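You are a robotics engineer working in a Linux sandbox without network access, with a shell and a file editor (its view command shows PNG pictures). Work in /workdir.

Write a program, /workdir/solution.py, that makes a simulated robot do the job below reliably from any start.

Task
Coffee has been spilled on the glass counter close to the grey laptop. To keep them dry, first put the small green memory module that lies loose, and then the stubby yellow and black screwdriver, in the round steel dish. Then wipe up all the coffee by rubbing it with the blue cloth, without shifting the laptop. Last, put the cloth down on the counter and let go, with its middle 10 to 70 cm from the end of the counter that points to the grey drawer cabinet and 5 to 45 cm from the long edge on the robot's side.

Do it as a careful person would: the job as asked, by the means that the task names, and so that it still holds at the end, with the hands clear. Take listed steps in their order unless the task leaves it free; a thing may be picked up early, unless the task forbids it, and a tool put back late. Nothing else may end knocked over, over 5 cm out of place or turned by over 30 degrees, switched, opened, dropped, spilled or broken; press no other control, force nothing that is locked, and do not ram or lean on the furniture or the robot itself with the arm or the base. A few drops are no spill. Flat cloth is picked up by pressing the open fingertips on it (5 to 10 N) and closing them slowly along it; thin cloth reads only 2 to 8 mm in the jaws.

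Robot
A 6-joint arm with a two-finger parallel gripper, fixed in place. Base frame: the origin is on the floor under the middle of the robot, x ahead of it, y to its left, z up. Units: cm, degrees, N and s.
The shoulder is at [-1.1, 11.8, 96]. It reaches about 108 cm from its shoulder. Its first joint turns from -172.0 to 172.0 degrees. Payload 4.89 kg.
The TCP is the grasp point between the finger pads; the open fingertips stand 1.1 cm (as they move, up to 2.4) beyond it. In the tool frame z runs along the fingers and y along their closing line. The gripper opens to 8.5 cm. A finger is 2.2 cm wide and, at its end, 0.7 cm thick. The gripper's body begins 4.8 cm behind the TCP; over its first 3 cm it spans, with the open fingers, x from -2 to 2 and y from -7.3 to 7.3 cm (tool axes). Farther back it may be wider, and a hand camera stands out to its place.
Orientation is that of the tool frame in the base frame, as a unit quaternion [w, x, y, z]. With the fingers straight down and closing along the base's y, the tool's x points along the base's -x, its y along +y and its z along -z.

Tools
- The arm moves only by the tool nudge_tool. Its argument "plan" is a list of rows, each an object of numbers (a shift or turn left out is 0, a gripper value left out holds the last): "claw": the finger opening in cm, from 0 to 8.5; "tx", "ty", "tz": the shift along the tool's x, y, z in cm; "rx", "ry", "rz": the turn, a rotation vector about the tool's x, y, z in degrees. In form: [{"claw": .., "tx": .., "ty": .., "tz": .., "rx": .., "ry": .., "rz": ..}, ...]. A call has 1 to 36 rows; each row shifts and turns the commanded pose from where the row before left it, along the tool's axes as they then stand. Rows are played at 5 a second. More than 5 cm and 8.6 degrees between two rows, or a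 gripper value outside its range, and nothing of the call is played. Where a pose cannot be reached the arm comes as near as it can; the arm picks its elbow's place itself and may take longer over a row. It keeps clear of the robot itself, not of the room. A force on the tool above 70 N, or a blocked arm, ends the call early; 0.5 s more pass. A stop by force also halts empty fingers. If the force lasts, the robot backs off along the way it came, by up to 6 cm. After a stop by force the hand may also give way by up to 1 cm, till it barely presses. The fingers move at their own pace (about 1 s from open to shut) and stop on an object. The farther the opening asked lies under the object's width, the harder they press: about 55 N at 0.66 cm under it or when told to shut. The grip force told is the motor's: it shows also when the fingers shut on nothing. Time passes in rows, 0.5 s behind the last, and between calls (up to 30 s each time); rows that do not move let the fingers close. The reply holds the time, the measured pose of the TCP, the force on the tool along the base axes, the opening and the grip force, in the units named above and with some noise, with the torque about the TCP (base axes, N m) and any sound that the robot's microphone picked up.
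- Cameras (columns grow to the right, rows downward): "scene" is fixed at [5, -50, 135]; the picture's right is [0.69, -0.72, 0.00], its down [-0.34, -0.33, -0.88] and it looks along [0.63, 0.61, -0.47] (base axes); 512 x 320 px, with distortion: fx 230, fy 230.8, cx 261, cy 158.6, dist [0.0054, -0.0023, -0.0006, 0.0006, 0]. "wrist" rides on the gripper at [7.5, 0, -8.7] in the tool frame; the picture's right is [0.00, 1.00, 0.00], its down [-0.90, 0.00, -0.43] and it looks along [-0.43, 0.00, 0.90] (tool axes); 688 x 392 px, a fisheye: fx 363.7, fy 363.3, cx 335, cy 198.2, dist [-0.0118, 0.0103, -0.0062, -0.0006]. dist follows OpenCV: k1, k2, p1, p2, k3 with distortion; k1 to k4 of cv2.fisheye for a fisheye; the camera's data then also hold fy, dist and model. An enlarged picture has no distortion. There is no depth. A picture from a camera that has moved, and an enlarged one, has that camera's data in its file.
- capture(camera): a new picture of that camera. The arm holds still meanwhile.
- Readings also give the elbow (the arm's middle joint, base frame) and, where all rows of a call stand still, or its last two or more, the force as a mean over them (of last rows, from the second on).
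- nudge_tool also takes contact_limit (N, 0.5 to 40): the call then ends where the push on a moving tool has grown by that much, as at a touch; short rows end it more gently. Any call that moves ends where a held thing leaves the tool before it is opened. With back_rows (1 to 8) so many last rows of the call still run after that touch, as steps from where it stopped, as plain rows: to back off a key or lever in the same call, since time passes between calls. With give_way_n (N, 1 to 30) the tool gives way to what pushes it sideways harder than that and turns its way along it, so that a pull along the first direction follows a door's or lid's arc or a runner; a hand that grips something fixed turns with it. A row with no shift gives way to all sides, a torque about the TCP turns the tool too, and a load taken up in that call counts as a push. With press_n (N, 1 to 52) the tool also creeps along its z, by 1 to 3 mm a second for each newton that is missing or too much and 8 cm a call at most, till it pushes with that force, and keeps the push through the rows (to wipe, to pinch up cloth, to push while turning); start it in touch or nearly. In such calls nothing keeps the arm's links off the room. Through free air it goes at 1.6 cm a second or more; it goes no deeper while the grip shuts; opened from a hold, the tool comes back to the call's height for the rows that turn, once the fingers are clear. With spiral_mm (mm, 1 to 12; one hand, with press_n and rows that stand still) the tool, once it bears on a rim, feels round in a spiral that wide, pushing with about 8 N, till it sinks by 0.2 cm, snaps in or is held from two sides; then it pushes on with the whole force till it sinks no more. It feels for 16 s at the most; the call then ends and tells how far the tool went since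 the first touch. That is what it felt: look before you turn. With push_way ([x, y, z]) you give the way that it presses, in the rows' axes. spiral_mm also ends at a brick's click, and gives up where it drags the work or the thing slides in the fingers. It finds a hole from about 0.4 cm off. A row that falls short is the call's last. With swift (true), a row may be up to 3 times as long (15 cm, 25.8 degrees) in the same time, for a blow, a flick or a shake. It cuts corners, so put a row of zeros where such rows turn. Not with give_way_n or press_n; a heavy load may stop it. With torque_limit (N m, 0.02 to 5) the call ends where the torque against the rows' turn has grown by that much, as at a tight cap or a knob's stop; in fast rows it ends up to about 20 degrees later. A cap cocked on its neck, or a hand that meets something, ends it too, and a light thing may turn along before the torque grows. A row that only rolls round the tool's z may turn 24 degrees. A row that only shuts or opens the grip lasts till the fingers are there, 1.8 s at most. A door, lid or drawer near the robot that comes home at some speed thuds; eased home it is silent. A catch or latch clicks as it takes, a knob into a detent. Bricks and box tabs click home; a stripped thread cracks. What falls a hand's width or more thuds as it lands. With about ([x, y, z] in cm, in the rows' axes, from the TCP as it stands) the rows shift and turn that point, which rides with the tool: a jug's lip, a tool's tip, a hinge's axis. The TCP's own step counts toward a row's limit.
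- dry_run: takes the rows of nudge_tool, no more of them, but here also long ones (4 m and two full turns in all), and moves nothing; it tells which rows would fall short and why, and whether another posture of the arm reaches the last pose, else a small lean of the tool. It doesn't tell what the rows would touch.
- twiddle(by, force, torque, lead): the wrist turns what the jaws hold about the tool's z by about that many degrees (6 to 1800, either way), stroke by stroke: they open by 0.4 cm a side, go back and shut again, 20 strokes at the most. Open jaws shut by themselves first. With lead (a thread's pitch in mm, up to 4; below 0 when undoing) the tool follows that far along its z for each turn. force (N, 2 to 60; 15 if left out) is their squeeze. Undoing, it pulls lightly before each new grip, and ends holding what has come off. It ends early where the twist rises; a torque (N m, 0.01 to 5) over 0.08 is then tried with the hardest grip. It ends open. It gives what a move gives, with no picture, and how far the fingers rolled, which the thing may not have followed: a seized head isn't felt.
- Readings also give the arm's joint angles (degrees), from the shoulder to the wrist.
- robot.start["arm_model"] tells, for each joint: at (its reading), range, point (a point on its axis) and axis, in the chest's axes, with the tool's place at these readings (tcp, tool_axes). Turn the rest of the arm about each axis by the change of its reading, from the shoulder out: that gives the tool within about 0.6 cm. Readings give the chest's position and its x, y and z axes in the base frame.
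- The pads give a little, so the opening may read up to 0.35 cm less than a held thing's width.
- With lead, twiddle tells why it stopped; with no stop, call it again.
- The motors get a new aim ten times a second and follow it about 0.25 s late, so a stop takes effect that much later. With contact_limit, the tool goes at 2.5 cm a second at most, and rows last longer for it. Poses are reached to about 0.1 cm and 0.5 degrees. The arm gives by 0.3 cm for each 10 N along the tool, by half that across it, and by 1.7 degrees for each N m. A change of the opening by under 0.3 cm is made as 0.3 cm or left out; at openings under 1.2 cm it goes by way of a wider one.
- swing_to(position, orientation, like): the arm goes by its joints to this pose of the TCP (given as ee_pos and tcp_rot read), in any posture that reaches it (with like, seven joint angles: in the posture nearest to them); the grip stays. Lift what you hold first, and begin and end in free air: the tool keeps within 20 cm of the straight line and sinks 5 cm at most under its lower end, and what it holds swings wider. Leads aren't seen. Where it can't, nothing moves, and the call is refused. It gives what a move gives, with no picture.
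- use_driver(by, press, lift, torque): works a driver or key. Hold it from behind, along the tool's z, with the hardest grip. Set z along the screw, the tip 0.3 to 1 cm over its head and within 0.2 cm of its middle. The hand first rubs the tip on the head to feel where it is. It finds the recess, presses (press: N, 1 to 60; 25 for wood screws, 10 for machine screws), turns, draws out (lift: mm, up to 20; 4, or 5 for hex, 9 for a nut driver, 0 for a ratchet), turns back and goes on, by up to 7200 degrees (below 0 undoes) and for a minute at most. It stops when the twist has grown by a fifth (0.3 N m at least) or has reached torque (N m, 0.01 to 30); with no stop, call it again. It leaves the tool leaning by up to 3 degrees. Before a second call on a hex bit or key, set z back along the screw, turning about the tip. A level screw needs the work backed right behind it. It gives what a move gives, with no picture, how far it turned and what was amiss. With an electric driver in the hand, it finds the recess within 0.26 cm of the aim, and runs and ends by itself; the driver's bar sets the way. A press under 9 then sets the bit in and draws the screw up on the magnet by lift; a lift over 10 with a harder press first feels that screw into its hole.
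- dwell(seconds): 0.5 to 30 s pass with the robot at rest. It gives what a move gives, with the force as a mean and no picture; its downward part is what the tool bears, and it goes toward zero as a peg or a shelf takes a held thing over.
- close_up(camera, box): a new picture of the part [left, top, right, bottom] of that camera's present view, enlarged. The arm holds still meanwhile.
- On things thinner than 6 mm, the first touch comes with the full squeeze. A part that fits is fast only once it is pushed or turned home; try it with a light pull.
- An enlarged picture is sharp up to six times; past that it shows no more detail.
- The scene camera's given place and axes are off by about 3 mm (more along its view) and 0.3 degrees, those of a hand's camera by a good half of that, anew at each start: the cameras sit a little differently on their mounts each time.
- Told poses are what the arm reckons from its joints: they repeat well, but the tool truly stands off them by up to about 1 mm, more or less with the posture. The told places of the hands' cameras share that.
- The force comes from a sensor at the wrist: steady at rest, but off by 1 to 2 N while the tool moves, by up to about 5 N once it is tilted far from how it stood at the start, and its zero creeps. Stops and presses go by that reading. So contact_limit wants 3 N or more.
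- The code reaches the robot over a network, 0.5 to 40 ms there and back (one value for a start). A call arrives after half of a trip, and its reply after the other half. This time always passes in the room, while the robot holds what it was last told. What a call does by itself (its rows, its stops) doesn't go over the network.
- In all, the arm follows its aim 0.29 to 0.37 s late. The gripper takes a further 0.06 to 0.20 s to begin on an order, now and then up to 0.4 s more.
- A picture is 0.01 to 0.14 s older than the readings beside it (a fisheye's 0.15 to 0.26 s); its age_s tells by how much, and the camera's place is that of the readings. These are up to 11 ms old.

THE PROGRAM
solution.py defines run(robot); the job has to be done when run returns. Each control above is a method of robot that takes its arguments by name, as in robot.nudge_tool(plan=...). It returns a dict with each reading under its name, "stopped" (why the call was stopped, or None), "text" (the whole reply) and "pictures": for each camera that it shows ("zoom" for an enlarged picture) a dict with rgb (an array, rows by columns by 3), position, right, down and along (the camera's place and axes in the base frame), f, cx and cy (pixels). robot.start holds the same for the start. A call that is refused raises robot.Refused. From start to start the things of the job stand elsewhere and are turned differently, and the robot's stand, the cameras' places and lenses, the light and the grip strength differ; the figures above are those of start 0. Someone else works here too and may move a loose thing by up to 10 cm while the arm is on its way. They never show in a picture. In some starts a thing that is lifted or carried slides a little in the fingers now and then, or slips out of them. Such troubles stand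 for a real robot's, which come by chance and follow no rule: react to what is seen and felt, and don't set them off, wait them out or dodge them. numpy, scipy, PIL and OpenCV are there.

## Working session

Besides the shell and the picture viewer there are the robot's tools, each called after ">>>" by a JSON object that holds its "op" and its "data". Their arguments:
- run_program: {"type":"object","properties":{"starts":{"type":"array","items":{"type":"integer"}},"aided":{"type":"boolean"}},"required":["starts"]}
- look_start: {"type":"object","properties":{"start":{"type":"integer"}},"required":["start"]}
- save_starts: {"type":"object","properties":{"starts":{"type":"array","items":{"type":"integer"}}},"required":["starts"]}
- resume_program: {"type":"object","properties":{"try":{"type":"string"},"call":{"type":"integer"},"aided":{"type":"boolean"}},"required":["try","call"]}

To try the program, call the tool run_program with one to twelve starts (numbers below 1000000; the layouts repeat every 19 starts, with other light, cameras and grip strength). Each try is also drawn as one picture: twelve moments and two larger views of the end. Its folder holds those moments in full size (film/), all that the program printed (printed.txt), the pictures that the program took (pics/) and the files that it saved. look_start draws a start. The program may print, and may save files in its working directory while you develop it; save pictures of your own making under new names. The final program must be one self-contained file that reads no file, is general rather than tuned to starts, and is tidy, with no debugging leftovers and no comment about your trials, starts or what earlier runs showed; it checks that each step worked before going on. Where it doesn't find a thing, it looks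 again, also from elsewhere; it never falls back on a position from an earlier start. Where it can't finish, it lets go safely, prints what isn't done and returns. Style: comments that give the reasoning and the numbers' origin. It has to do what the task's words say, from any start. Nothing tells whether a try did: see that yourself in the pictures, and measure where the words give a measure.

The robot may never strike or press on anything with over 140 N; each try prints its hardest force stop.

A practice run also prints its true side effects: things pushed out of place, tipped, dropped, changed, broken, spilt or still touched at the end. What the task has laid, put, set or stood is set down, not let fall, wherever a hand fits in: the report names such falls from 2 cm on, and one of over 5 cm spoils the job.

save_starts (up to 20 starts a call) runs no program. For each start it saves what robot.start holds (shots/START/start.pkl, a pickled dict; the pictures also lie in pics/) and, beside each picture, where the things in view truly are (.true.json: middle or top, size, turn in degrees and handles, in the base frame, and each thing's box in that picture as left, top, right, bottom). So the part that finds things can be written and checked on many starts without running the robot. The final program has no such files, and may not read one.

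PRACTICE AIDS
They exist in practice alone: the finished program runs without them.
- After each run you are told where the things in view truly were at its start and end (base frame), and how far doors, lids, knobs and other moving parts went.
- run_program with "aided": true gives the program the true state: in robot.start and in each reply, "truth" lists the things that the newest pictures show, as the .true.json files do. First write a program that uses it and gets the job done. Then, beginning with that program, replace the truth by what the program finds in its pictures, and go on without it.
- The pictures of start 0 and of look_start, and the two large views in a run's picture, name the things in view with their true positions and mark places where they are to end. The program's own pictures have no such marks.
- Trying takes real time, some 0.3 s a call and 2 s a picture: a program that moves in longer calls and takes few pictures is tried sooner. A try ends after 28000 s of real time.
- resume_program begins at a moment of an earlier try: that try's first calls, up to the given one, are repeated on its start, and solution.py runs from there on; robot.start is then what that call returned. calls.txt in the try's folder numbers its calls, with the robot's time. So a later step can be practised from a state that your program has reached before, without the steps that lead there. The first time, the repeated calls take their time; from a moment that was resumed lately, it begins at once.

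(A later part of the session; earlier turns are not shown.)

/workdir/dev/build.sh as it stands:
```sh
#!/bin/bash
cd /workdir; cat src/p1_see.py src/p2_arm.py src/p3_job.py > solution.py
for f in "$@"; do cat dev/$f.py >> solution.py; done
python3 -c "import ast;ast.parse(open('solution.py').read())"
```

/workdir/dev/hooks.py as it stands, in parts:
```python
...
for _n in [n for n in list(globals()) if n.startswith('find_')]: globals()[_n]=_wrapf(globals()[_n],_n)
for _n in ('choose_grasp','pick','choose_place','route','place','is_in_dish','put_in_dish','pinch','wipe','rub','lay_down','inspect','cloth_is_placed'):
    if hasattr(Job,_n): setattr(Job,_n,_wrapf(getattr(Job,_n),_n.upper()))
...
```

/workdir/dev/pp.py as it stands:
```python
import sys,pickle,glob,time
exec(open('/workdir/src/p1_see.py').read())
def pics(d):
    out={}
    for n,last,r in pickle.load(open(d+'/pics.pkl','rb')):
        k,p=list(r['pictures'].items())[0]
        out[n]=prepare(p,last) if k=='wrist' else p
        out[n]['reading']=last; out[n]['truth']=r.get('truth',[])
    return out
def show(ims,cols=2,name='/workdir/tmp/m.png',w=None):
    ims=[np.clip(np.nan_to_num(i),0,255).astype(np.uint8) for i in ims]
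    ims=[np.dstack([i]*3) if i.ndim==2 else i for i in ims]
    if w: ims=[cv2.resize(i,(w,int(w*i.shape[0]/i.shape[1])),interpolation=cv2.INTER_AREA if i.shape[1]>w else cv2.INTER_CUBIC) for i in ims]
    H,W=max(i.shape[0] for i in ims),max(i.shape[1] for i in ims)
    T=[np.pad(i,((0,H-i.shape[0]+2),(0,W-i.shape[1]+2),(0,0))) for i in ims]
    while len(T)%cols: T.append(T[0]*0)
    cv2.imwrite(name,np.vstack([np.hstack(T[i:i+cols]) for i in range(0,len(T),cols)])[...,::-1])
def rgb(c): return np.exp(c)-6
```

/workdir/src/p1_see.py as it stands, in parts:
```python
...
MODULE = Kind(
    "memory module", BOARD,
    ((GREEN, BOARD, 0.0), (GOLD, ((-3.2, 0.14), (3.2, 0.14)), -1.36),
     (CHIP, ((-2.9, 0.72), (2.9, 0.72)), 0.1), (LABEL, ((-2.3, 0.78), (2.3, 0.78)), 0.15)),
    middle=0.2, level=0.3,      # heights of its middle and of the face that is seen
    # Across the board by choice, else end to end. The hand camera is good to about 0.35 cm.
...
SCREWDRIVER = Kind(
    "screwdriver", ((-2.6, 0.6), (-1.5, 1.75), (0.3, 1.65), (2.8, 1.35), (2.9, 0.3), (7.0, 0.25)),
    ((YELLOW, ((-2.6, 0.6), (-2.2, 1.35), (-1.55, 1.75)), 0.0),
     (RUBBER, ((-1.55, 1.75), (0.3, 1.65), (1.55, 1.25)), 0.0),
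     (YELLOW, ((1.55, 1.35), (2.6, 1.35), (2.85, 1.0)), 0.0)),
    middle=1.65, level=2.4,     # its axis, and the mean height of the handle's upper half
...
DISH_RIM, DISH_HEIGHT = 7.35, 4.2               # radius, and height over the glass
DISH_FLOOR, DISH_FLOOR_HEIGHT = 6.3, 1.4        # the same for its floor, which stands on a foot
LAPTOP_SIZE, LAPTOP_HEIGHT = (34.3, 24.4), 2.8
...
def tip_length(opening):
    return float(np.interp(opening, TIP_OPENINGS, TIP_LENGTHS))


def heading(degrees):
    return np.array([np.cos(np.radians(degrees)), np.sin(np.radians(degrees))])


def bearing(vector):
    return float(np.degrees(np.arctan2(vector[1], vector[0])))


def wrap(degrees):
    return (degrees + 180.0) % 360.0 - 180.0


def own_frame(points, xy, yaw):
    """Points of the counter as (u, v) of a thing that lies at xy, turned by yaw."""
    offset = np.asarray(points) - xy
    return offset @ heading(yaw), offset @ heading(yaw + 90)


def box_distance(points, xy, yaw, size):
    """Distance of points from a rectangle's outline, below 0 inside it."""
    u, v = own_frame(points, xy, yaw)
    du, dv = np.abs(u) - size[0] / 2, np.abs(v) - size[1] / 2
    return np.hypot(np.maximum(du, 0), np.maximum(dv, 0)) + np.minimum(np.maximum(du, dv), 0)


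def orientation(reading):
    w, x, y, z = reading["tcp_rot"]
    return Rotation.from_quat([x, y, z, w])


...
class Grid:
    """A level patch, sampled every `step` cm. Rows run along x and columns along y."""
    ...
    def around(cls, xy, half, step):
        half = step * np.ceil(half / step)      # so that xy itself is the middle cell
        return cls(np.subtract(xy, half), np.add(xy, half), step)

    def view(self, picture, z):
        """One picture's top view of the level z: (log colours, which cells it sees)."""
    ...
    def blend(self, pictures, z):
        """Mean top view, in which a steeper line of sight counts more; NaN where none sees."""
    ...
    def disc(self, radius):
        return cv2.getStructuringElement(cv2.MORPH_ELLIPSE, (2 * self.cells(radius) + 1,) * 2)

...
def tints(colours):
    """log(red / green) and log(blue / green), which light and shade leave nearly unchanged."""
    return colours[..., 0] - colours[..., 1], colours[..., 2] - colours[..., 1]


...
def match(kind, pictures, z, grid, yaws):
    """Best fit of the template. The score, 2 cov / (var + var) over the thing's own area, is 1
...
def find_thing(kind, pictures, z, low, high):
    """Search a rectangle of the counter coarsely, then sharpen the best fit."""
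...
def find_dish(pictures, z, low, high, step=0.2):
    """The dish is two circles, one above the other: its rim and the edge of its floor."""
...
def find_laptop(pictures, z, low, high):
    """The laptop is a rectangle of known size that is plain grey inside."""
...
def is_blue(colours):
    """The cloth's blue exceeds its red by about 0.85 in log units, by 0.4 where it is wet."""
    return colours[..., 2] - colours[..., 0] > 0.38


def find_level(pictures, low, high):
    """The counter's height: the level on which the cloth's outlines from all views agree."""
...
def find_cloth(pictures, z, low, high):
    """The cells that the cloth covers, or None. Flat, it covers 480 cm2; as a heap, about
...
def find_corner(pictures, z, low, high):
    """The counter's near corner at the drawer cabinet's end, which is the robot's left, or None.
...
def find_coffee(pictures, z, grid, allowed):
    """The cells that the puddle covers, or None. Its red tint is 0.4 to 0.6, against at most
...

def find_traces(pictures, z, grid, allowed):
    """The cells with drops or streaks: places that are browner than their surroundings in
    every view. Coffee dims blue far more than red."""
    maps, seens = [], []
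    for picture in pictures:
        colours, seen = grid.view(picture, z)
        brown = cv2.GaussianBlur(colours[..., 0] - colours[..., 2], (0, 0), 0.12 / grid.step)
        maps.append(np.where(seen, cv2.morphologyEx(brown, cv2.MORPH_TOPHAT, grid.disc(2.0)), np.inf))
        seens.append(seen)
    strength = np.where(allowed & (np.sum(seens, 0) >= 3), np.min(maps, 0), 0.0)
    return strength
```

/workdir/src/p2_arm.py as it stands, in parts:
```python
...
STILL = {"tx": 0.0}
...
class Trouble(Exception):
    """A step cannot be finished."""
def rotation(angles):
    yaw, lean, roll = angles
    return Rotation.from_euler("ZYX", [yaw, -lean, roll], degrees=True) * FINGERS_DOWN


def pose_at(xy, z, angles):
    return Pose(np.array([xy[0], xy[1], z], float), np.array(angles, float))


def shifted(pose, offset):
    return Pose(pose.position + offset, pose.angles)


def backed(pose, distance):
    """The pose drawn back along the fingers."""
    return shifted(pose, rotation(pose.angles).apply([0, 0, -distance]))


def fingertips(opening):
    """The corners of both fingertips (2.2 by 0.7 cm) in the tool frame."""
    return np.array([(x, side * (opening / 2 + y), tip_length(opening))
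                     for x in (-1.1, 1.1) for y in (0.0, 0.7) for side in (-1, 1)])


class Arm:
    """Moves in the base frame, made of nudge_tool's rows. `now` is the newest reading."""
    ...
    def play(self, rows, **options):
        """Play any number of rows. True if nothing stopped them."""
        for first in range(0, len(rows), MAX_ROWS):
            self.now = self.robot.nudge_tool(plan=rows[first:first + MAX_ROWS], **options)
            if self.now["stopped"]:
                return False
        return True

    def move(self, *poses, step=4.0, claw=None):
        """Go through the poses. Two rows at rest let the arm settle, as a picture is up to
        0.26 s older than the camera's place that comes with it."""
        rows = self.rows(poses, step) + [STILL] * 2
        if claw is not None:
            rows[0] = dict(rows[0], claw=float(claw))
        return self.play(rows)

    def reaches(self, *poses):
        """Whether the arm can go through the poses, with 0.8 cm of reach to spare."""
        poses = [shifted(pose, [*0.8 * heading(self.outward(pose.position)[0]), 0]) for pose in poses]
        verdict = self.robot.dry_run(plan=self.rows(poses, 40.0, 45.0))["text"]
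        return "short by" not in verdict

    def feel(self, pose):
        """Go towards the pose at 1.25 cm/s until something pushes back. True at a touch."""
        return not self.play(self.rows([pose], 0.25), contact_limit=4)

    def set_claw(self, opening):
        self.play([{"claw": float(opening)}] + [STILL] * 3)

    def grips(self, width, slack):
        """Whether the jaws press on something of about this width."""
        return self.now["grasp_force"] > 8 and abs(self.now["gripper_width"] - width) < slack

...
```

>>> {"op": "run_program", "data": {"starts": [4,11,15], "aided": true}}

```text
start 4: the program ran to its end; ended at 374 s after 128 calls; force stops 0; side effects: none; picture: runs/011_start4/film.png
truly, at the start (base frame, cm): eight gigabyte memory module middle [60.5, 38.2, 80.2], turned -53.0 degrees; steel parts dish middle [81.2, -32.1, 82.1], turned -107.0 degrees; stubby screwdriver middle [44.5, 5.0, 81.6], turned -169.0 degrees; cleaning cloth middle [64.2, 53.8, 80.1], its own corners [[52.4, 64.4, 80.1], [53.4, 42.7, 80.2], [75.4, 43.6, 80.1], [74.4, 65.3, 80.2]], 100% lying open; left counter top top [65.0, 56.0, 80.0], turned -90.0 degrees; eject pin middle [44.8, 43.2, 80.0], turned -55.0 degrees
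truly, at the end (base frame, cm): eight gigabyte memory module middle [60.5, 38.2, 80.2], turned -53.0 degrees; steel parts dish middle [81.2, -32.1, 82.1], turned -107.0 degrees; stubby screwdriver middle [44.5, 5.0, 81.6], turned -169.0 degrees; cleaning cloth middle [63.4, 52.8, 81.9], its own corners [[61.2, 50.7, 80.8], [63.7, 49.5, 80.3], [62.8, 54.0, 80.1], [64.8, 54.0, 80.1]], 17% lying open; left counter top top [65.0, 56.0, 80.0], turned -90.0 degrees; laptop screw middle [48.1, -2.2, 80.3], turned -55.0 degrees; adapter box middle [73.9, 4.8, 65.5], turned -88.0 degrees; adapter box middle [74.9, 16.8, 65.5], turned -93.0 degrees; adapter box middle [73.3, -7.6, 65.5], turned -89.0 degrees; base cover middle [50.3, -22.3, 82.7], turned -85.0 degrees; adapter box middle [73.0, 29.0, 65.5], turned -88.0 degrees; hub box middle [56.6, 7.8, 62.7], turned -95.0 degrees; laptop lid middle [50.3, -22.3, 80.5], turned to -0.0 degrees (shut 0.0, open 135.0); laptop middle [50.4, -22.3, 81.6], turned -85.0 degrees; drive case box middle [55.7, -5.7, 62.5], turned -89.0 degrees; adapter box middle [74.8, -19.5, 65.5], turned -92.0 degrees
truly, parts that move: spray bottle trigger turns from 0 (shut) to 20 (open) degrees: -0 at the start, -0 to -0 on the way, -0 at the end; laptop lid turns from 0 (shut) to 135 (open) degrees: -0 at the start, -0 to -0 on the way, -0 at the end; kitchen scale tare button slides from 0 (shut) to 2 (open) mm: -0 at the start, -0 to -0 on the way, -0 at the end; far left sliding door slides from 0 (shut) to 500 (open) mm: 0 at the start, 0 to 0 on the way, 0 at the end

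start 11: the program ran to its end; ended at 411 s after 128 calls; force stops 0; side effects: none; picture: runs/011_start11/film.png
truly, at the start (base frame, cm): eight gigabyte memory module middle [94.4, 37.3, 80.2], turned -158.0 degrees; steel parts dish middle [93.5, -29.6, 82.1], turned -103.0 degrees; stubby screwdriver middle [61.5, 2.3, 81.6], turned 103.0 degrees; cleaning cloth middle [74.2, 53.8, 80.1], its own corners [[62.4, 64.4, 80.1], [63.4, 42.7, 80.2], [85.4, 43.6, 80.1], [84.4, 65.3, 80.2]], 100% lying open; left counter top top [75.0, 56.0, 80.0], turned -90.0 degrees
truly, at the end (base frame, cm): eight gigabyte memory module middle [94.4, 37.3, 80.2], turned -158.0 degrees; steel parts dish middle [93.5, -29.6, 82.1], turned -103.0 degrees; stubby screwdriver middle [61.5, 2.3, 81.6], turned 103.0 degrees; cleaning cloth middle [73.8, 54.5, 82.0], its own corners [[72.8, 54.1, 80.1], [69.6, 50.6, 80.2], [72.7, 54.8, 80.5], [72.8, 56.9, 80.3]], 15% lying open; left counter top top [75.0, 56.0, 80.0], turned -90.0 degrees; laptop screw middle [58.1, -2.2, 80.3], turned -55.0 degrees; adapter box middle [83.9, 4.8, 65.5], turned -88.0 degrees; adapter box middle [84.9, 16.8, 65.5], turned -93.0 degrees; adapter box middle [83.3, -7.6, 65.5], turned -89.0 degrees; base cover middle [60.3, -22.3, 82.7], turned -85.0 degrees; adapter box middle [83.0, 29.0, 65.5], turned -88.0 degrees; hub box middle [66.6, 7.8, 62.7], turned -95.0 degrees; laptop lid middle [60.3, -22.3, 80.5], turned to -0.0 degrees (shut 0.0, open 135.0); laptop middle [60.4, -22.3, 81.6], turned -85.0 degrees; drive case box middle [65.7, -5.7, 62.5], turned -89.0 degrees; adapter box middle [84.8, -19.5, 65.5], turned -92.0 degrees
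truly, parts that move: laptop lid turns from 0 (shut) to 135 (open) degrees: -0 at the start, -0 to -0 on the way, -0 at the end; spray bottle trigger turns from 0 (shut) to 20 (open) degrees: -0 at the start, -0 to -0 on the way, -0 at the end; kitchen scale tare button slides from 0 (shut) to 2 (open) mm: -0 at the start, -0 to -0 on the way, -0 at the end; far left sliding door slides from 0 (shut) to 500 (open) mm: 0 at the start, 0 to 0 on the way, 0 at the end

start 15: the program ran to its end; ended at 341 s after 128 calls; force stops 0; side effects: none; picture: runs/011_start15/film.png
truly, at the start (base frame, cm): eight gigabyte memory module middle [87.4, 14.1, 80.2], turned -65.0 degrees; steel parts dish middle [87.7, -43.5, 82.1], turned 161.0 degrees; stubby screwdriver middle [52.2, -2.5, 81.6], turned -102.0 degrees; cleaning cloth middle [69.2, 43.8, 80.1], its own corners [[57.4, 54.5, 80.1], [58.4, 32.7, 80.2], [80.4, 33.6, 80.1], [79.4, 55.3, 80.2]], 100% lying open; left counter top top [70.0, 46.0, 80.0], turned -90.0 degrees
truly, at the end (base frame, cm): eight gigabyte memory module middle [87.4, 14.1, 80.2], turned -65.0 degrees; steel parts dish middle [87.7, -43.5, 82.1], turned 161.0 degrees; stubby screwdriver middle [52.2, -2.5, 81.6], turned -102.0 degrees; cleaning cloth middle [69.2, 44.0, 81.9], its own corners [[67.0, 42.3, 80.9], [63.3, 36.9, 80.2], [70.8, 42.9, 80.7], [70.9, 47.7, 80.1]], 19% lying open; left counter top top [70.0, 46.0, 80.0], turned -90.0 degrees; adapter box middle [78.9, -5.2, 65.5], turned -87.0 degrees; adapter box middle [79.9, 6.8, 65.5], turned -93.0 degrees; adapter box middle [78.3, -17.6, 65.5], turned -89.0 degrees; base cover middle [55.3, -32.3, 82.7], turned -85.0 degrees; hub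 box middle [61.6, -2.2, 62.7], turned -95.0 degrees; adapter box middle [78.0, 19.0, 65.5], turned -88.0 degrees; laptop lid middle [55.3, -32.3, 80.5], turned to -0.0 degrees (shut 0.0, open 135.0); laptop middle [55.4, -32.3, 81.6], turned -85.0 degrees; adapter box middle [79.8, -29.5, 65.5], turned -92.0 degrees; drive case box middle [60.7, -15.7, 62.5], turned -89.0 degrees
truly, parts that move: spray bottle trigger turns from 0 (shut) to 20 (open) degrees: -0 at the start, -0 to -0 on the way, -0 at the end; kitchen scale tare button slides from 0 (shut) to 2 (open) mm: -0 at the start, -0 to -0 on the way, -0 at the end; laptop lid turns from 0 (shut) to 135 (open) degrees: -0 at the start, -0 to -0 on the way, -0 at the end; far left sliding door slides from 0 (shut) to 500 (open) mm: 0 at the start, 0 to 0 on the way, 0 at the end
```

```bash
cd /workdir && grep -E 'PINCH|left the tool|find_cloth|WIPE' runs/011_*/log.txt | cut -c1-140; cat > dev/t3.py <<'E'
exec(open('/workdir/dev/pp.py').read())
import re
def inspections(d):
    a=pics(d); L=open(d+'/log.txt').read().split('\n'); ns=[]; out=[]
    for l in L:
        m=re.match(r'\s+#(\d+) picture',l)
        if m: ns.append(int(m[1]))
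        if 'INSPECT' in l: out.append([a[n] for n in ns[-4:]])
    return out
if __name__=='__main__':
  ims=[]
  for d in sorted(glob.glob('runs/011_*')):
    for P in inspections(d):
        c=np.mean([p['reading']['ee_pos'][:2] for p in P],0)+[1,0]
        g=Grid.around(c,17,0.1); ims.append(rgb(g.blend(P,80)))
  show(ims,4)
E
python3 dev/t3.py
```

```text
runs/011_start11/log.txt:  find_cloth -> arr(2888, 2)~[73.1 53.5]
runs/011_start11/log.txt:  find_cloth -> arr(2572, 2)~[73.1 52.5]
runs/011_start11/log.txt:  PINCH -> True
runs/011_start11/log.txt:  find_cloth -> arr(546, 2)~[73.7 53.7]
runs/011_start11/log.txt:  PINCH -> True
runs/011_start11/log.txt:  find_cloth -> arr(396, 2)~[72.7 53.5]
runs/011_start11/log.txt:  PINCH -> True
runs/011_start11/log.txt:  WIPE -> True
runs/011_start15/log.txt:  find_cloth -> arr(2895, 2)~[68.8 43.4]
runs/011_start15/log.txt:  find_cloth -> arr(2791, 2)~[69.1 43.5]
runs/011_start15/log.txt:  PINCH -> True
runs/011_start15/log.txt:  find_cloth -> arr(593, 2)~[66.5 43.5]
runs/011_start15/log.txt:  PINCH -> True
runs/011_start15/log.txt:  find_cloth -> arr(446, 2)~[70.3 43. ]
runs/011_start15/log.txt:  PINCH -> True
runs/011_start15/log.txt:  WIPE -> True
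runs/011_start4/log.txt:  find_cloth -> arr(2925, 2)~[63.7 53.3]
runs/011_start4/log.txt:  find_cloth -> arr(2849, 2)~[63.9 53.4]
runs/011_start4/log.txt:  PINCH -> True
runs/011_start4/log.txt:  find_cloth -> arr(510, 2)~[63.9 51.5]
runs/011_start4/log.txt:  PINCH -> True
runs/011_start4/log.txt:  find_cloth -> arr(570, 2)~[63.8 54.9]
runs/011_start4/log.txt:  PINCH -> True
runs/011_start4/log.txt:  WIPE -> True
```

View /workdir/tmp/m.png

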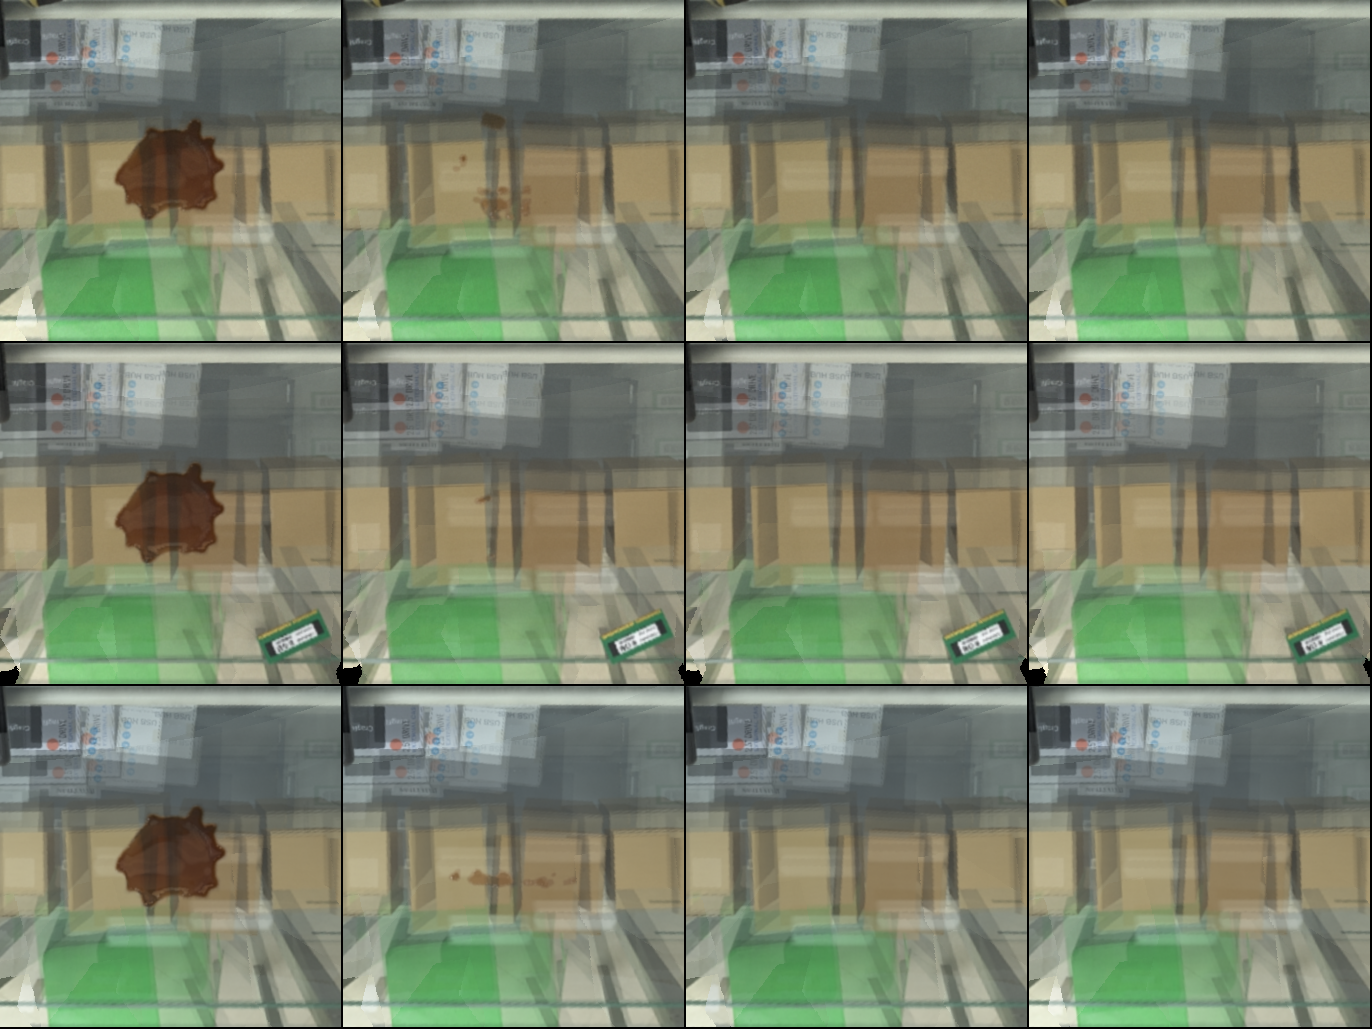

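```bash
cd /workdir && cat > dev/t4.py <<'E'
exec(open('/workdir/dev/t3.py').read().split("if __name__")[0])
def strength(P,g,mode):
    maps=[];S=[]
    for p in P:
        col,seen=g.view(p,80)
        f={0:col[...,0]-col[...,2],1:col[...,0]-col[...,1],2:2*col[...,0]-col[...,1]-col[...,2]}[mode]
        f=cv2.GaussianBlur(f,(0,0),0.15/g.step)
        t=cv2.morphologyEx(f,cv2.MORPH_TOPHAT,g.disc(1.5))
        maps.append(np.where(seen,t,np.inf)); S.append(seen)
    return np.where(np.sum(S,0)>=3,np.min(maps,0),0)
ims=[]
for d in sorted(glob.glob('runs/011_*'))+['runs/010_start0','runs/010_start16']:
    for k,P in enumerate(inspections(d)):
        if k==0: continue
        c=np.mean([p['reading']['ee_pos'][:2] for p in P],0)+[1,0]
        g=Grid.around(c,12,0.1); o=[]
        for mode in (0,1,2):
            s=strength(P,g,mode); o.append('%.3f %.3f'%(s.max(),np.sort(s.ravel())[-20]))
            if mode==1: ims.append(s*2000)
        print(d,k,o)
show(ims,6)
E
python3 dev/t4.py
```

```text
runs/011_start11 1 ['0.299 0.284', '0.145 0.138', '0.445 0.421']
runs/011_start11 2 ['0.050 0.040', '0.036 0.033', '0.083 0.074']
runs/011_start11 3 ['0.047 0.033', '0.034 0.022', '0.069 0.044']
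runs/011_start15 1 ['0.159 0.131', '0.106 0.072', '0.256 0.198']
runs/011_start15 2 ['0.090 0.059', '0.032 0.025', '0.118 0.083']
runs/011_start15 3 ['0.085 0.063', '0.035 0.025', '0.128 0.086']
runs/011_start4 1 ['0.278 0.240', '0.126 0.109', '0.418 0.340']
runs/011_start4 2 ['0.050 0.031', '0.022 0.017', '0.061 0.039']
runs/011_start4 3 ['0.056 0.028', '0.026 0.020', '0.072 0.043']
runs/010_start0 1 ['0.220 0.128', '0.189 0.122', '0.574 0.384']
runs/010_start16 1 ['0.155 0.110', '0.045 0.035', '0.192 0.138']
```

View /workdir/tmp/m.png

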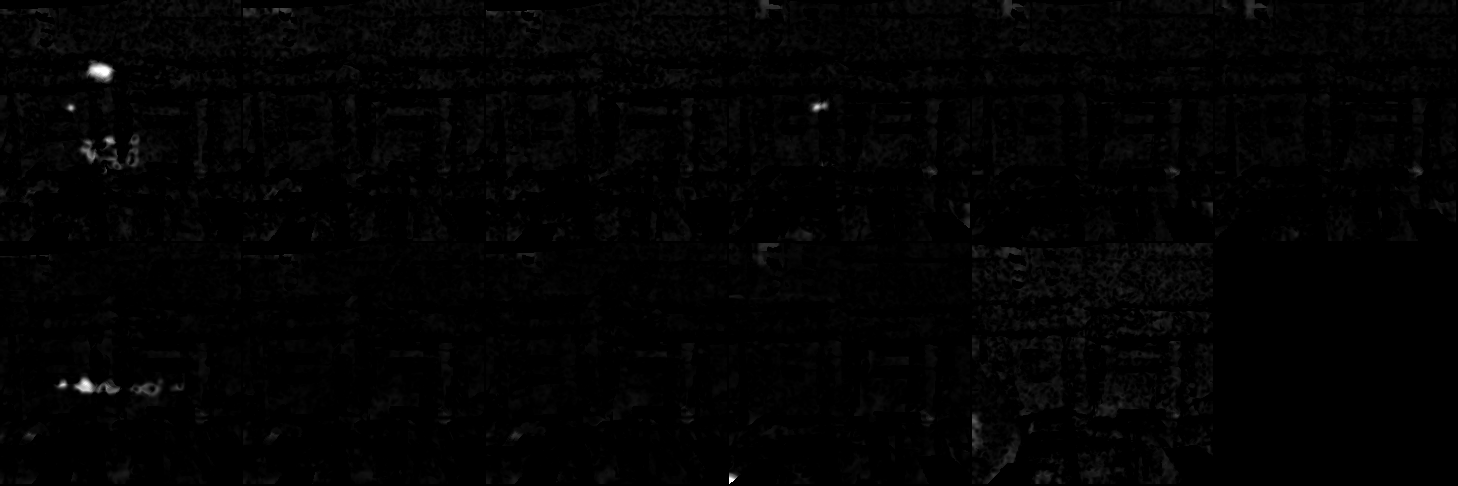

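```bash
cd /workdir && python3 - <<'E'
s=open('src/p1_see.py').read()
s=s[:s.index('def find_traces')]+'''def find_traces(pictures, z, grid, allowed):
    """The cells with drops or streaks, or None: places up to 3 cm wide that are redder than
    their surroundings in every view. A drop stands out by 0.1 or more, grain by under 0.05."""
    maps = []
    for picture in pictures:
        colours, seen = grid.view(picture, z)
        red = cv2.GaussianBlur(tints(colours)[0], (0, 0), 0.15 / grid.step)
        maps.append(np.where(seen, cv2.morphologyEx(red, cv2.MORPH_TOPHAT, grid.disc(1.5)), np.inf))
    traces = allowed & (np.isfinite(maps).sum(0) >= 3) & (np.min(maps, 0) > 0.06)
    traces = ndimage.binary_opening(traces, np.ones((2, 2)))
    return grid.xy[traces] if traces.any() else None
'''
open('src/p1_see.py','w').write(s)
E
cat > src/p3_job.py <<'E'


# ------------------------------------------------------------------------------------- the job
AREA = ((30.0, -65.0), (110.0, 100.0))      # all that the hand camera sees ahead of the robot
GOOD_MATCH = 0.68       # the thing itself scores 0.8 to 0.9, look-alikes under 0.6
GOOD_DISH = 0.48        # the dish scores 0.6 to 0.8, chance edges under 0.4
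LOOK_HEIGHT = 17.0      # of the TCP over the glass: the camera then sees 13 cm to all sides
CARRY_GAP = DISH_HEIGHT + 0.7      # things travel low, so that a slip does them no harm
CLOTH_LIFT = 18.5       # half the cloth's diagonal (15.6 cm) and the fingertips
CLOTH_GOAL = ((10.0, 5.0), (70.0, 45.0))      # the task's limits from the end and from the edge
PRESS = 7.0             # N, in the middle of what is advised for pinching up cloth
TRIES = 6

Hold = namedtuple("Hold", "kind grip points")      # points: the held thing's underside, tool frame


def underside(kind, found, z):
    """Points round a lying thing's outline, at the height of its underside; first its grip point."""
    points = [(0.0, 0.0, 0.0)]
    for u, half in kind.outline:
        points += [(u, side * half, max(kind.middle - half, 0.0)) for side in (-1, 1)]
    return Rotation.from_euler("z", found.yaw, degrees=True).apply(points) + [*found.xy, z]


def distance_from(kind, found, points):
    """Distance of points from the rectangle round a lying thing."""
    along, halves = zip(*kind.outline)
    middle = found.xy + (along[0] + along[-1]) / 2 * heading(found.yaw)
    return box_distance(points, middle, found.yaw, (along[-1] - along[0], 2 * max(halves)))


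class Job:
    def __init__(self, robot):
        self.arm = Arm(robot)
        self.z = None            # height of the glass
        self.surveys = 0
        self.things = {}         # where the module and the screwdriver were last seen
        self.hold = None         # one of those two, while it is in the fingers
        self.dish = self.laptop = self.corner = None
        self.cloth = self.coffee = None      # the cells that they cover
        self.cloth_place = None

    # ----------------------------------------------------------------------------- looking
    def picture(self):
        """A hand camera picture in which a held thing, from underside to top, is masked."""
        if self.hold is None:
            return self.arm.picture()
        points = self.hold.points
        return self.arm.picture(np.vstack([points, points - [0, 0, 2 * self.hold.kind.middle]]))

    def survey(self):
        """Five overlapping pictures of the counter; every other survey takes them from
        different places. The TCP stays 27 cm over the shoulder and within 68 cm of the axis."""
        arm = self.arm
        shift = self.surveys % 2
        self.surveys += 1
        ys = np.array([48, 29, 10, -9, -28]) - 10 * shift
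        height = arm.axis[2] + 27 - 5 * shift
        self.rise(LOOK_HEIGHT)
        pictures = []
        for y in ys if arm.pose.position[1] > ys.mean() else ys[::-1]:
            x = arm.axis[0] + min(54 + 6 * shift, np.sqrt(68.0 ** 2 - y ** 2))
            arm.move(pose_at((x, y), height, (0, -10, 0)))
            pictures.append(self.picture())
        return pictures

    def get_bearings(self):
        """Find the counter and all that the job needs on it."""
        self.arm.set_claw(8.5)
        pictures = []
        for _ in range(2):
            pictures += self.survey()
            z = self.z = find_level(pictures, *AREA)
            self.corner = find_corner(pictures, z, *AREA)
            self.cloth = find_cloth(pictures, z, *AREA)
            self.dish = find_dish(pictures, z, *AREA)
            self.laptop = find_laptop(pictures, z, *AREA)
            if self.corner is None or self.cloth is None or self.laptop.score < 0.3:
                continue
            grid = Grid(*AREA, 0.3)
            self.coffee = find_coffee(pictures, z, grid, self.on_counter(grid.xy) > 1)
            if self.coffee is not None:
                break
        else:
            raise Trouble("the counter with the laptop, the cloth and the coffee was not found")
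        self.things = {kind: find_thing(kind, pictures, z, *AREA) for kind in (MODULE, SCREWDRIVER)}
        # Where the cloth lay is known to be free; it goes back there, well inside the limits.
        u, v = np.clip(own_frame(self.cloth.mean(0), self.corner.xy, self.corner.yaw),
                       np.add(CLOTH_GOAL[0], 12), np.subtract(CLOTH_GOAL[1], 12))
        self.cloth_place = self.corner.xy + u * heading(self.corner.yaw) + v * heading(self.corner.yaw + 90)

    def on_counter(self, points):
        """How far points lie inside the counter's end and its long edge on the robot's side."""
        return np.minimum(*own_frame(points, self.corner.xy, self.corner.yaw))

    def clearance(self, points):
        """Distance of points from the dish and the laptop."""
        return np.minimum(np.linalg.norm(points - self.dish.xy, axis=-1) - DISH_RIM,
                          box_distance(points, self.laptop.xy, self.laptop.yaw, LAPTOP_SIZE))

    def rise(self, height):
        """Go up until the TCP is this high over the glass, drawing in where reach runs out."""
        pose = self.arm.pose
        if self.z is not None and pose.position[2] < self.z + height - 1:
            self.arm.move(pose_at(self.within_reach(pose.position[:2]), self.z + height, pose.angles))

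    def within_reach(self, xy):
        """With the fingers down, the arm reaches 86 cm from its axis at looking height."""
        direction, distance = self.arm.outward(xy)
        return xy - max(distance - 85, 0) * heading(direction)

    def views(self, xy, height, lean, offsets):
        """Pictures of a place from above, with the TCP shifted by each (outward, sideways)."""
        direction, _ = self.arm.outward(xy)
        self.rise(LOOK_HEIGHT)
        pictures = []
        for outward, sideways in offsets:
            spot = xy + outward * heading(direction) + sideways * heading(direction + 90)
            self.arm.move(pose_at(self.within_reach(spot), self.z + height, (direction, lean, 0)))
            pictures.append(self.picture())
        return pictures

    def locate(self, finder, last, good, name):
        """Look where a thing was last, allowing for its having been moved by 10 cm. Failing
        that, search the whole counter. Returns the find and the pictures that show it."""
        look_at = partial(self.views, height=LOOK_HEIGHT, lean=0, offsets=[(-2, 0)])
        self.arm.set_claw(8.5)
        for attempt in range(3):
            if attempt:
                last = finder(self.survey(), self.z, *AREA)
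            pictures = look_at(last.xy)
            found = finder(pictures, self.z, last.xy - 15, last.xy + 15)
            if found.score > 0.7 * good and np.linalg.norm(found.xy - last.xy) > 4:
                pictures = look_at(found.xy)
                found = finder(pictures, self.z, found.xy - 8, found.xy + 8)
            if found.score > good:
                return found, pictures
        raise Trouble(f"the {name} was not found")

    def locate_dish(self):
        self.dish, _ = self.locate(find_dish, self.dish, GOOD_DISH, "dish")

    def is_in_dish(self, kind):
        """Find the thing anew, and tell whether it lies on the floor of the dish."""
        found, pictures = self.locate(partial(find_thing, kind), self.things[kind], GOOD_MATCH, kind.name)
        self.things[kind] = found
        dish = find_dish(pictures, self.z, found.xy - 8, found.xy + 8)
        if dish.score < GOOD_DISH:
            return False
        self.dish = dish
        if np.linalg.norm(found.xy - dish.xy) > DISH_FLOOR:
            return False
        self.things[kind] = find_thing(kind, pictures, self.z + DISH_FLOOR_HEIGHT, found.xy - 6, found.xy + 6)
        return True

    # ------------------------------------------------------------ module and screwdriver
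    def grasp_pose(self, kind, grip, angles):
        """The open fingers astride the thing, their lowest corner on the glass."""
        turn = rotation(angles)
        height = -turn.apply(fingertips(grip.opening))[:, 2].min()
        fingers = turn.apply([0, 0, 1])
        xy = self.things[kind].xy + fingers[:2] * (height - kind.middle) / fingers[2]
        return pose_at(xy, self.z + height, angles)

    def choose_grasp(self, kind):
        """The most upright grasp that is in reach and has room for the fingers. Tipping the
        fingers outward adds about 0.4 cm of reach for each degree."""
        found = self.things[kind]
        other = SCREWDRIVER if kind is MODULE else MODULE
        outward, _ = self.arm.outward(found.xy)
        options = []
        for grip in kind.grips:
            off = wrap(2 * (found.yaw + grip.turn - outward)) / 2      # the camera stays inboard
            for tilt in range(0, 33, 4):
                lean, roll = tilt * heading(-off)
                pose = self.grasp_pose(kind, grip, (outward + off, lean, np.clip(roll, -kind.max_roll, kind.max_roll)))
                tips = (rotation(pose.angles).apply(fingertips(grip.opening)) + pose.position)[:, :2]
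                room = min(self.clearance(tips).min(), distance_from(other, self.things[other], tips).min())
                options.append((tilt + grip.turn / 5 + 50 * max(0.8 - room, 0), grip, pose))
        for _, grip, pose in sorted(options, key=lambda option: option[0]):
            if self.arm.reaches(backed(pose, 6), pose):
                return grip, pose
        raise Trouble(f"the {kind.name} is out of reach")

    def pick(self, kind):
        """Grip the thing where it was just seen. Returns the hold, or None if that failed."""
        arm = self.arm
        grip, pose = self.choose_grasp(kind)
        arm.move(backed(pose, 10), backed(pose, 6), claw=grip.opening)
        # A last look, lined up as for the grip, in case the thing has been moved meanwhile.
        before = self.things[kind]
        found = find_thing(kind, [self.picture()], self.z, before.xy - 12, before.xy + 12)
        if found.score < GOOD_MATCH:
            return None
        self.things[kind] = found
        twist = wrap(2 * (found.yaw - before.yaw)) / 2
        if np.linalg.norm(found.xy - before.xy) > 1.5 or abs(twist) > 12:
            return None
        pose = self.grasp_pose(kind, grip, pose.angles + [twist, 0, 0])
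        arm.move(backed(pose, 5))

        # The fingertips come forward as they close, so the hand stands back by that much.
        stand_back = tip_length(grip.width) - tip_length(grip.opening) + kind.tip_gap
        z = self.z
        if kind is MODULE:      # only a touch gives the glass's height finely enough
            touched = arm.feel(backed(pose, -1.0))
            z += arm.pose.position[2] - pose.position[2]
            ready = touched and abs(z - self.z) < 0.9 and arm.move(backed(arm.pose, stand_back))
        else:
            ready = not arm.feel(backed(pose, stand_back))
        if ready:
            arm.set_claw(grip.width - 0.5)      # 30 to 40 N
            if arm.grips(grip.width, 0.45):
                self.z = z
                return Hold(kind, grip, orientation(arm.now).inv().apply(underside(kind, found, z) - arm.pose.position))
            arm.set_claw(grip.opening)
        arm.move(backed(arm.pose, 6), step=1.5)
        return None

    def held_points(self):
        return orientation(self.arm.now).apply(self.hold.points) + self.arm.pose.position

    def still_held(self):
        return self.arm.grips(self.hold.grip.width, 0.6)

    def carrying_pose(self, xy, angles):
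        """The pose that has the held thing over xy, just above the height of the rim."""
        points = rotation(angles).apply(self.hold.points)
        return pose_at(xy - points[0, :2], self.z + CARRY_GAP - points[:, 2].min(), angles)

    def choose_place(self):
        """Where in the dish the thing and the opening fingers keep clear of the wall. The module
        goes to one side, so that the screwdriver can lie next to it instead of on it."""
        hold = self.hold
        outward, _ = self.arm.outward(self.dish.xy)
        _, lean, roll = self.arm.pose.angles
        spots = Grid.around(self.dish.xy, 4.0, 0.25).xy.reshape(-1, 2)
        options = []
        for off in range(-75, 76, 15):
            turn = rotation((outward + off, lean, roll))
            origin = turn.apply(hold.points[0])[:2]
            body = spots[:, None] + turn.apply(hold.points)[:, :2] - origin
            tips = spots[:, None] + turn.apply(fingertips(hold.grip.width + 1.0))[:, :2] - origin
            room = DISH_FLOOR - np.linalg.norm(np.hstack([body, tips]) - self.dish.xy, axis=-1).max(1)
            if hold.kind is MODULE:
                aside = np.abs((spots - self.dish.xy) @ heading(outward + off + 90 + hold.grip.turn))
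                merit = 4 * np.minimum(room, 0.7) + aside
            else:
                apart = distance_from(MODULE, self.things[MODULE], body).min(1)
                merit = 4 * np.minimum(room, 0.7) + 2 * np.minimum(apart, 0.8) + 0.3 * room
            options.append((merit.max() - abs(off) / 60, spots[np.argmax(merit)], off))
        _, xy, off = max(options, key=lambda option: option[0])
        for tilt in range(0, 28, 3):
            angles = np.array([outward + off, lean, roll]) + [0, *tilt * heading(-off)]
            if self.arm.reaches(self.carrying_pose(xy, angles)):
                return xy, angles
        raise Trouble("the dish is out of reach")

    def route(self, start, end):
        """A turning point on the way, chosen so that a thing which slipped out would land
        neither in the coffee, nor on the laptop, nor near the counter's edge."""
        corners = Grid(np.minimum(start, end) - 18, np.maximum(start, end) + 18, 2.0).xy.reshape(-1, 2)
        farthest = max(self.arm.outward(start)[1], self.arm.outward(end)[1], 87.0)
        corners = corners[np.linalg.norm(corners - self.arm.axis[:2], axis=1) < farthest]
        shares = np.linspace(0, 1, 25)[:, None, None]
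        cost = 0.0
        for anchor in (start, end):
            points = anchor + shares * (corners - anchor)
            wet, _ = cKDTree(self.coffee).query(points)
            laptop = box_distance(points, self.laptop.xy, self.laptop.yaw, LAPTOP_SIZE)
            risk = (3 * np.maximum(8 - wet, 0) ** 2 + np.maximum(5 - laptop, 0) ** 2
                    + np.maximum(10 - self.on_counter(points), 0) ** 2)
            cost = cost + np.linalg.norm(corners - anchor, axis=1) * (1 + 0.1 * risk.mean(0))
        return corners[np.argmin(cost)]

    def carry(self, xy, angles):
        """Lift the held thing over the height of the rim and take it to xy. True if still held."""
        arm = self.arm
        missing = self.z + CARRY_GAP - self.held_points()[:, 2].min()
        if missing > 0.3:
            arm.move(backed(arm.pose, missing), step=1.0)
        if self.still_held():
            here, start = self.held_points()[0, :2], arm.pose.angles
            corner = self.route(here, xy) if np.linalg.norm(xy - here) > 12 else (here + xy) / 2
            legs = np.linalg.norm([corner - here, xy - corner], axis=1) + 1e-6
            arm.move(self.carrying_pose(corner, start + legs[0] / legs.sum() * (angles - start)),
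                     self.carrying_pose(xy, angles), step=2.0)
        return self.still_held()

    def lower(self):
        """Feel the held thing down. Returns how high over the glass it met something."""
        self.arm.feel(shifted(self.arm.pose, [0, 0, self.z - 0.7 - self.held_points()[:, 2].min()]))
        return self.held_points()[:, 2].min() - self.z

    def release(self):
        """Open the fingers a little, as the dish is narrow, and draw them back."""
        arm, kind = self.arm, self.hold.kind
        self.things[kind] = self.things[kind]._replace(xy=self.held_points()[0, :2])
        arm.set_claw(self.hold.grip.width + 1.0)
        self.hold = None
        arm.move(backed(arm.pose, 7), step=1.5)

    def put_back(self, angles):
        """Set the held thing down where it was picked up."""
        if self.carry(self.things[self.hold.kind].xy, angles):
            self.lower()
        self.release()

    def place(self):
        """Take the held thing to the dish and set it down on the floor of it."""
        arm = self.arm
        picked_with = arm.pose.angles
        for _ in range(3):
            if not self.carry(*self.choose_place()):
                return self.release()
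            # The dish may have been moved since it was seen, and the module with it.
            found = find_dish([self.picture()], self.z, self.dish.xy - 12, self.dish.xy + 12)
            if found.score < GOOD_DISH:
                break
            moved, self.dish = found.xy - self.dish.xy, found
            if self.hold.kind is SCREWDRIVER:
                self.things[MODULE] = self.things[MODULE]._replace(xy=self.things[MODULE].xy + moved)
            if np.linalg.norm(moved) < 1.2:
                arm.move(shifted(arm.pose, [*moved, 0]))
                height = self.lower()      # too high is the rim, too low is beside the dish
                if not self.still_held() or DISH_FLOOR_HEIGHT / 2 < height < DISH_HEIGHT - 1:
                    return self.release()
        self.put_back(picked_with)      # a wider search is made with empty hands
        self.locate_dish()

    def put_in_dish(self, kind):
        for _ in range(2 * TRIES):
            if self.is_in_dish(kind):
                return
            self.hold = self.pick(kind)
            if self.hold:
                self.place()
            self.rise(LOOK_HEIGHT)
        if not self.is_in_dish(kind):
            raise Trouble(f"the {kind.name} did not stay in the fingers or in the dish")

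    # ------------------------------------------------------------------------- the cloth
    def locate_cloth(self):
        """The cloth's middle. From 28 cm up it is in view even if it was moved by 10 cm."""
        last = self.cloth.mean(0)
        self.arm.set_claw(8.5)
        cells = find_cloth(self.views(last, 28, -10, ((0, -5), (0, 5))), self.z, last - 30, last + 30)
        if cells is None:
            cells = find_cloth(self.survey(), self.z, *AREA)
        if cells is None:
            raise Trouble("the cloth was not found")
        self.cloth = cells
        return cells.mean(0)

    def holds_cloth(self):
        """A fold of cloth reads 0.2 to 0.8 cm, several folds more; empty jaws read 0."""
        return self.arm.grips(1.1, 1.0)

    def pinch_pose(self):
        """Open fingertips on the cloth, as near to its middle as the dish and laptop allow."""
        middle = self.locate_cloth()
        cost = np.linalg.norm(self.cloth - middle, axis=1) + 5 * np.maximum(7 - self.clearance(self.cloth), 0)
        xy = self.cloth[np.argmin(cost)]
        # The jaws close across a long heap; on a square cloth any way will do.
        variances, axes = np.linalg.eigh(np.cov(self.cloth.T))
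        outward, _ = self.arm.outward(xy)
        off = wrap(2 * (bearing(axes[:, 1]) - outward)) / 2 if variances[1] > 2 * variances[0] else 0.0
        return pose_at(xy, self.z + tip_length(8.5), (outward + off, 0, 0))

    def gather(self):
        """Close the fingers slowly along the glass, pressing on it. True if they hold cloth."""
        arm = self.arm
        for _ in range(TRIES):      # a fold that gives way in the jaws ends a call early
            # Below 1.2 cm the jaws cannot take small steps, so the last one goes all the way.
            openings = [*np.arange(arm.now["gripper_width"], 1.3, -0.35), 0.0, 0.0]
            # The hand rises as the fingertips come forward.
            rows = [{"claw": float(new), "tz": tip_length(old) - tip_length(new)}
                    for old, new in zip(openings, openings[1:])]
            if arm.play([STILL] * 5 + rows + [STILL] * 5, press_n=PRESS):
                break
        return self.holds_cloth()

    def pinch(self):
        """Pinch the cloth up. True if it then hangs from the fingers."""
        arm = self.arm
        pose = self.pinch_pose()
        arm.move(backed(pose, 15), backed(pose, 5), step=3.0)
        if not arm.feel(backed(pose, -0.8)) or arm.pose.position[2] > pose.position[2] + 1.5:
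            return False
        # With the fingertips on the counter nobody moves the cloth: is it still under them?
        grid = Grid.around(pose.position[:2], 20, 0.4)
        colours, seen = grid.view(self.picture(), self.z + 0.3)
        expected = seen & (cKDTree(self.cloth).query(grid.xy)[0] < grid.step)
        if (is_blue(colours) & expected).sum() < 0.6 * expected.sum() or not self.gather():
            return False
        arm.move(pose_at(pose.position, self.z + CLOTH_LIFT, pose.angles), step=1.5)
        return self.holds_cloth()

    def take_cloth(self):
        for _ in range(TRIES):
            if self.pinch():
                return
            self.release_cloth()
        raise Trouble("the cloth could not be pinched up")

    def bring_down(self, xy, yaw):
        """Carry the hanging cloth to xy and lower it until the fingertips bear on the glass.
        True if it is still held."""
        arm = self.arm
        pose = pose_at(xy, self.z + tip_length(0.0), (yaw, 0, 0))
        self.rise(CLOTH_LIFT)
        if self.holds_cloth() and arm.move(pose_at(xy, self.z + CLOTH_LIFT, pose.angles), step=2.5):
            arm.play([STILL] * 4)      # it stops swinging
            if arm.move(backed(pose, 2.2), step=1.2):
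                arm.feel(backed(pose, -0.8))
        return self.holds_cloth()

    def release_cloth(self):
        arm = self.arm
        self.cloth = arm.pose.position[None, :2]
        arm.move(backed(arm.pose, 0.6))
        arm.set_claw(max(arm.now["gripper_width"], 5.0))
        self.rise(LOOK_HEIGHT)

    def lay_down(self):
        """Set the held cloth down at its place, let go, and see that it lies within the limits."""
        for _ in range(TRIES):
            set_down = self.bring_down(self.cloth_place, self.arm.outward(self.cloth_place)[0])
            self.release_cloth()
            middle = own_frame(self.locate_cloth(), self.corner.xy, self.corner.yaw)
            # 4 cm to spare, for the doubt in the corner's place and in the middle of a heap.
            if set_down and np.min([np.subtract(middle, CLOTH_GOAL[0]), np.subtract(CLOTH_GOAL[1], middle)]) > 4:
                return
            self.take_cloth()
        raise Trouble("the cloth did not come to lie at its place")

    # ------------------------------------------------------------------------ the coffee
    def inspect(self):
        """All cells round the spill that show coffee, or None. The four views lie 8 to 10 cm
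        apart, so that what is under the glass shifts by 3 cm or more between them."""
        middle = self.coffee.mean(0)
        pictures = self.views(middle, 20, -10, ((-5, -5), (-5, 5), (3, 5), (3, -5)))
        grid = Grid.around(middle, 13, 0.1)
        allowed = self.clearance(grid.xy) > 1
        parts = [finder(pictures, self.z, grid, allowed) for finder in (find_coffee, find_traces)]
        parts = [cells for cells in parts if cells is not None]
        return np.vstack(parts) if parts else None

    def strokes(self, cells, yaw):
        """A zigzag over the wet cells and 2 cm round them, in lines 1.8 cm apart, which is
        less than a fingertip is wide. It stays 3 cm off the dish and the laptop."""
        hull = cv2.convexHull(cells.astype(np.float32))
        middle = cells.mean(0)
        span = np.linalg.norm(cells - middle, axis=1).max() + 2
        points = []
        for line, v in enumerate(np.arange(-span, span, 1.8)):
            row = middle + v * heading(yaw + 90) + np.arange(-span, span, 0.5)[:, None] * heading(yaw)
            depth = np.array([cv2.pointPolygonTest(hull, tuple(map(float, point)), True) for point in row])
            row = row[(depth > -2) & (self.clearance(row) > 3)]
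            points += list(row[::-1] if line % 2 else row)
        if not points:
            raise Trouble("there is no room for the fingers where the coffee is")
        return np.array(points)

    def rub(self, points):
        """Press the cloth on the glass and draw it through the points, 1 cm a row. True if
        that went to its end with the cloth in the fingers."""
        arm = self.arm
        path = np.vstack([arm.pose.position[:2], points])
        travelled = np.concatenate([[0], np.cumsum(np.linalg.norm(np.diff(path, axis=0), axis=1))])
        marks = np.linspace(0, travelled[-1], int(travelled[-1]) + 2)
        path = np.stack([np.interp(marks, travelled, coordinate) for coordinate in path.T], -1)
        steps = orientation(arm.now).inv().apply(np.pad(np.diff(path, axis=0), ((0, 0), (0, 1))))
        rows = [{"tx": float(x), "ty": float(y)} for x, y, _ in steps]
        return arm.play([STILL] * 3 + rows, press_n=PRESS) and self.holds_cloth()

    def wipe(self, cells):
        """Rub the wet cells three times over, each time another way: the first pass takes up
        the puddle, the others the film that it leaves. True if all three were made."""
        arm = self.arm
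        # The cloth spreads up to 10 cm as it lands, and must not come down in the dish.
        middle = cells.mean(0)
        spots = Grid.around(middle, 12, 0.5).xy.reshape(-1, 2)
        landing = spots[np.argmin(np.linalg.norm(spots - middle, axis=1)
                                  + 3 * np.maximum(10 - self.clearance(spots), 0))]
        # The hand is slimmest across its closing line: that side faces the dish.
        outward, _ = arm.outward(middle)
        yaw = outward + wrap(2 * (bearing(self.dish.xy - middle) - outward)) / 2
        if not self.bring_down(landing, yaw):
            return False
        for turn in (0, 90, 45):
            points = self.strokes(cells, yaw + turn)
            ends = np.linalg.norm(points[[0, -1]] - arm.pose.position[:2], axis=1)
            if not self.rub(points if ends[0] < ends[1] else points[::-1]):
                return False
        return self.rub([landing])

    def wipe_up(self):
        """Wipe, lay the cloth down, which frees the camera, and look; again while coffee shows."""
        wet = self.inspect()
        for _ in range(TRIES):
            cells = self.coffee if wet is None else np.vstack([self.coffee, wet])
            self.take_cloth()
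            if not self.wipe(cells):
                self.release_cloth()
                continue
            self.lay_down()
            wet = self.inspect()
            if wet is None:
                return
        raise Trouble("the cloth did not stay in the fingers, or some coffee still shows")

    # --------------------------------------------------------------------------- the end
    def check_dish(self):
        for kind in (MODULE, SCREWDRIVER):
            self.put_in_dish(kind)

    def let_go(self):
        """Set down whatever is in the fingers, and draw the hand clear."""
        if self.hold:
            self.put_back(self.arm.pose.angles)
        elif self.holds_cloth():
            self.bring_down(self.cloth_place, self.arm.outward(self.cloth_place)[0])
            self.release_cloth()
        self.rise(LOOK_HEIGHT)


def run(robot):
    job = Job(robot)
    steps = [("find the things", job.get_bearings),
             ("put the memory module in the dish", partial(job.put_in_dish, MODULE)),
             ("put the screwdriver in the dish", partial(job.put_in_dish, SCREWDRIVER)),
             ("wipe up the coffee and put the cloth down", job.wipe_up),
             ("see that both things are still in the dish", job.check_dish)]
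    for index, (_, step) in enumerate(steps):
        try:
            step()
        except (Trouble, robot.Refused) as trouble:
            print(f"Stopped: {trouble}. Not done: {'; '.join(name for name, _ in steps[index:])}.")
            job.let_go()
            return
    print("Done: both things are in the dish, no coffee shows, and the cloth lies at its place.")
E
python3 - <<'E'
s=open('/workdir/dev/hooks.py').read()
s=s.replace("'pinch','wipe','rub','lay_down','inspect','cloth_is_placed')","'pinch','wipe','lower','lay_down','inspect','put_back','locate_cloth')")
open('/workdir/dev/hooks.py','w').write(s)
E
dev/build.sh hooks
```

```text
(no output)
```

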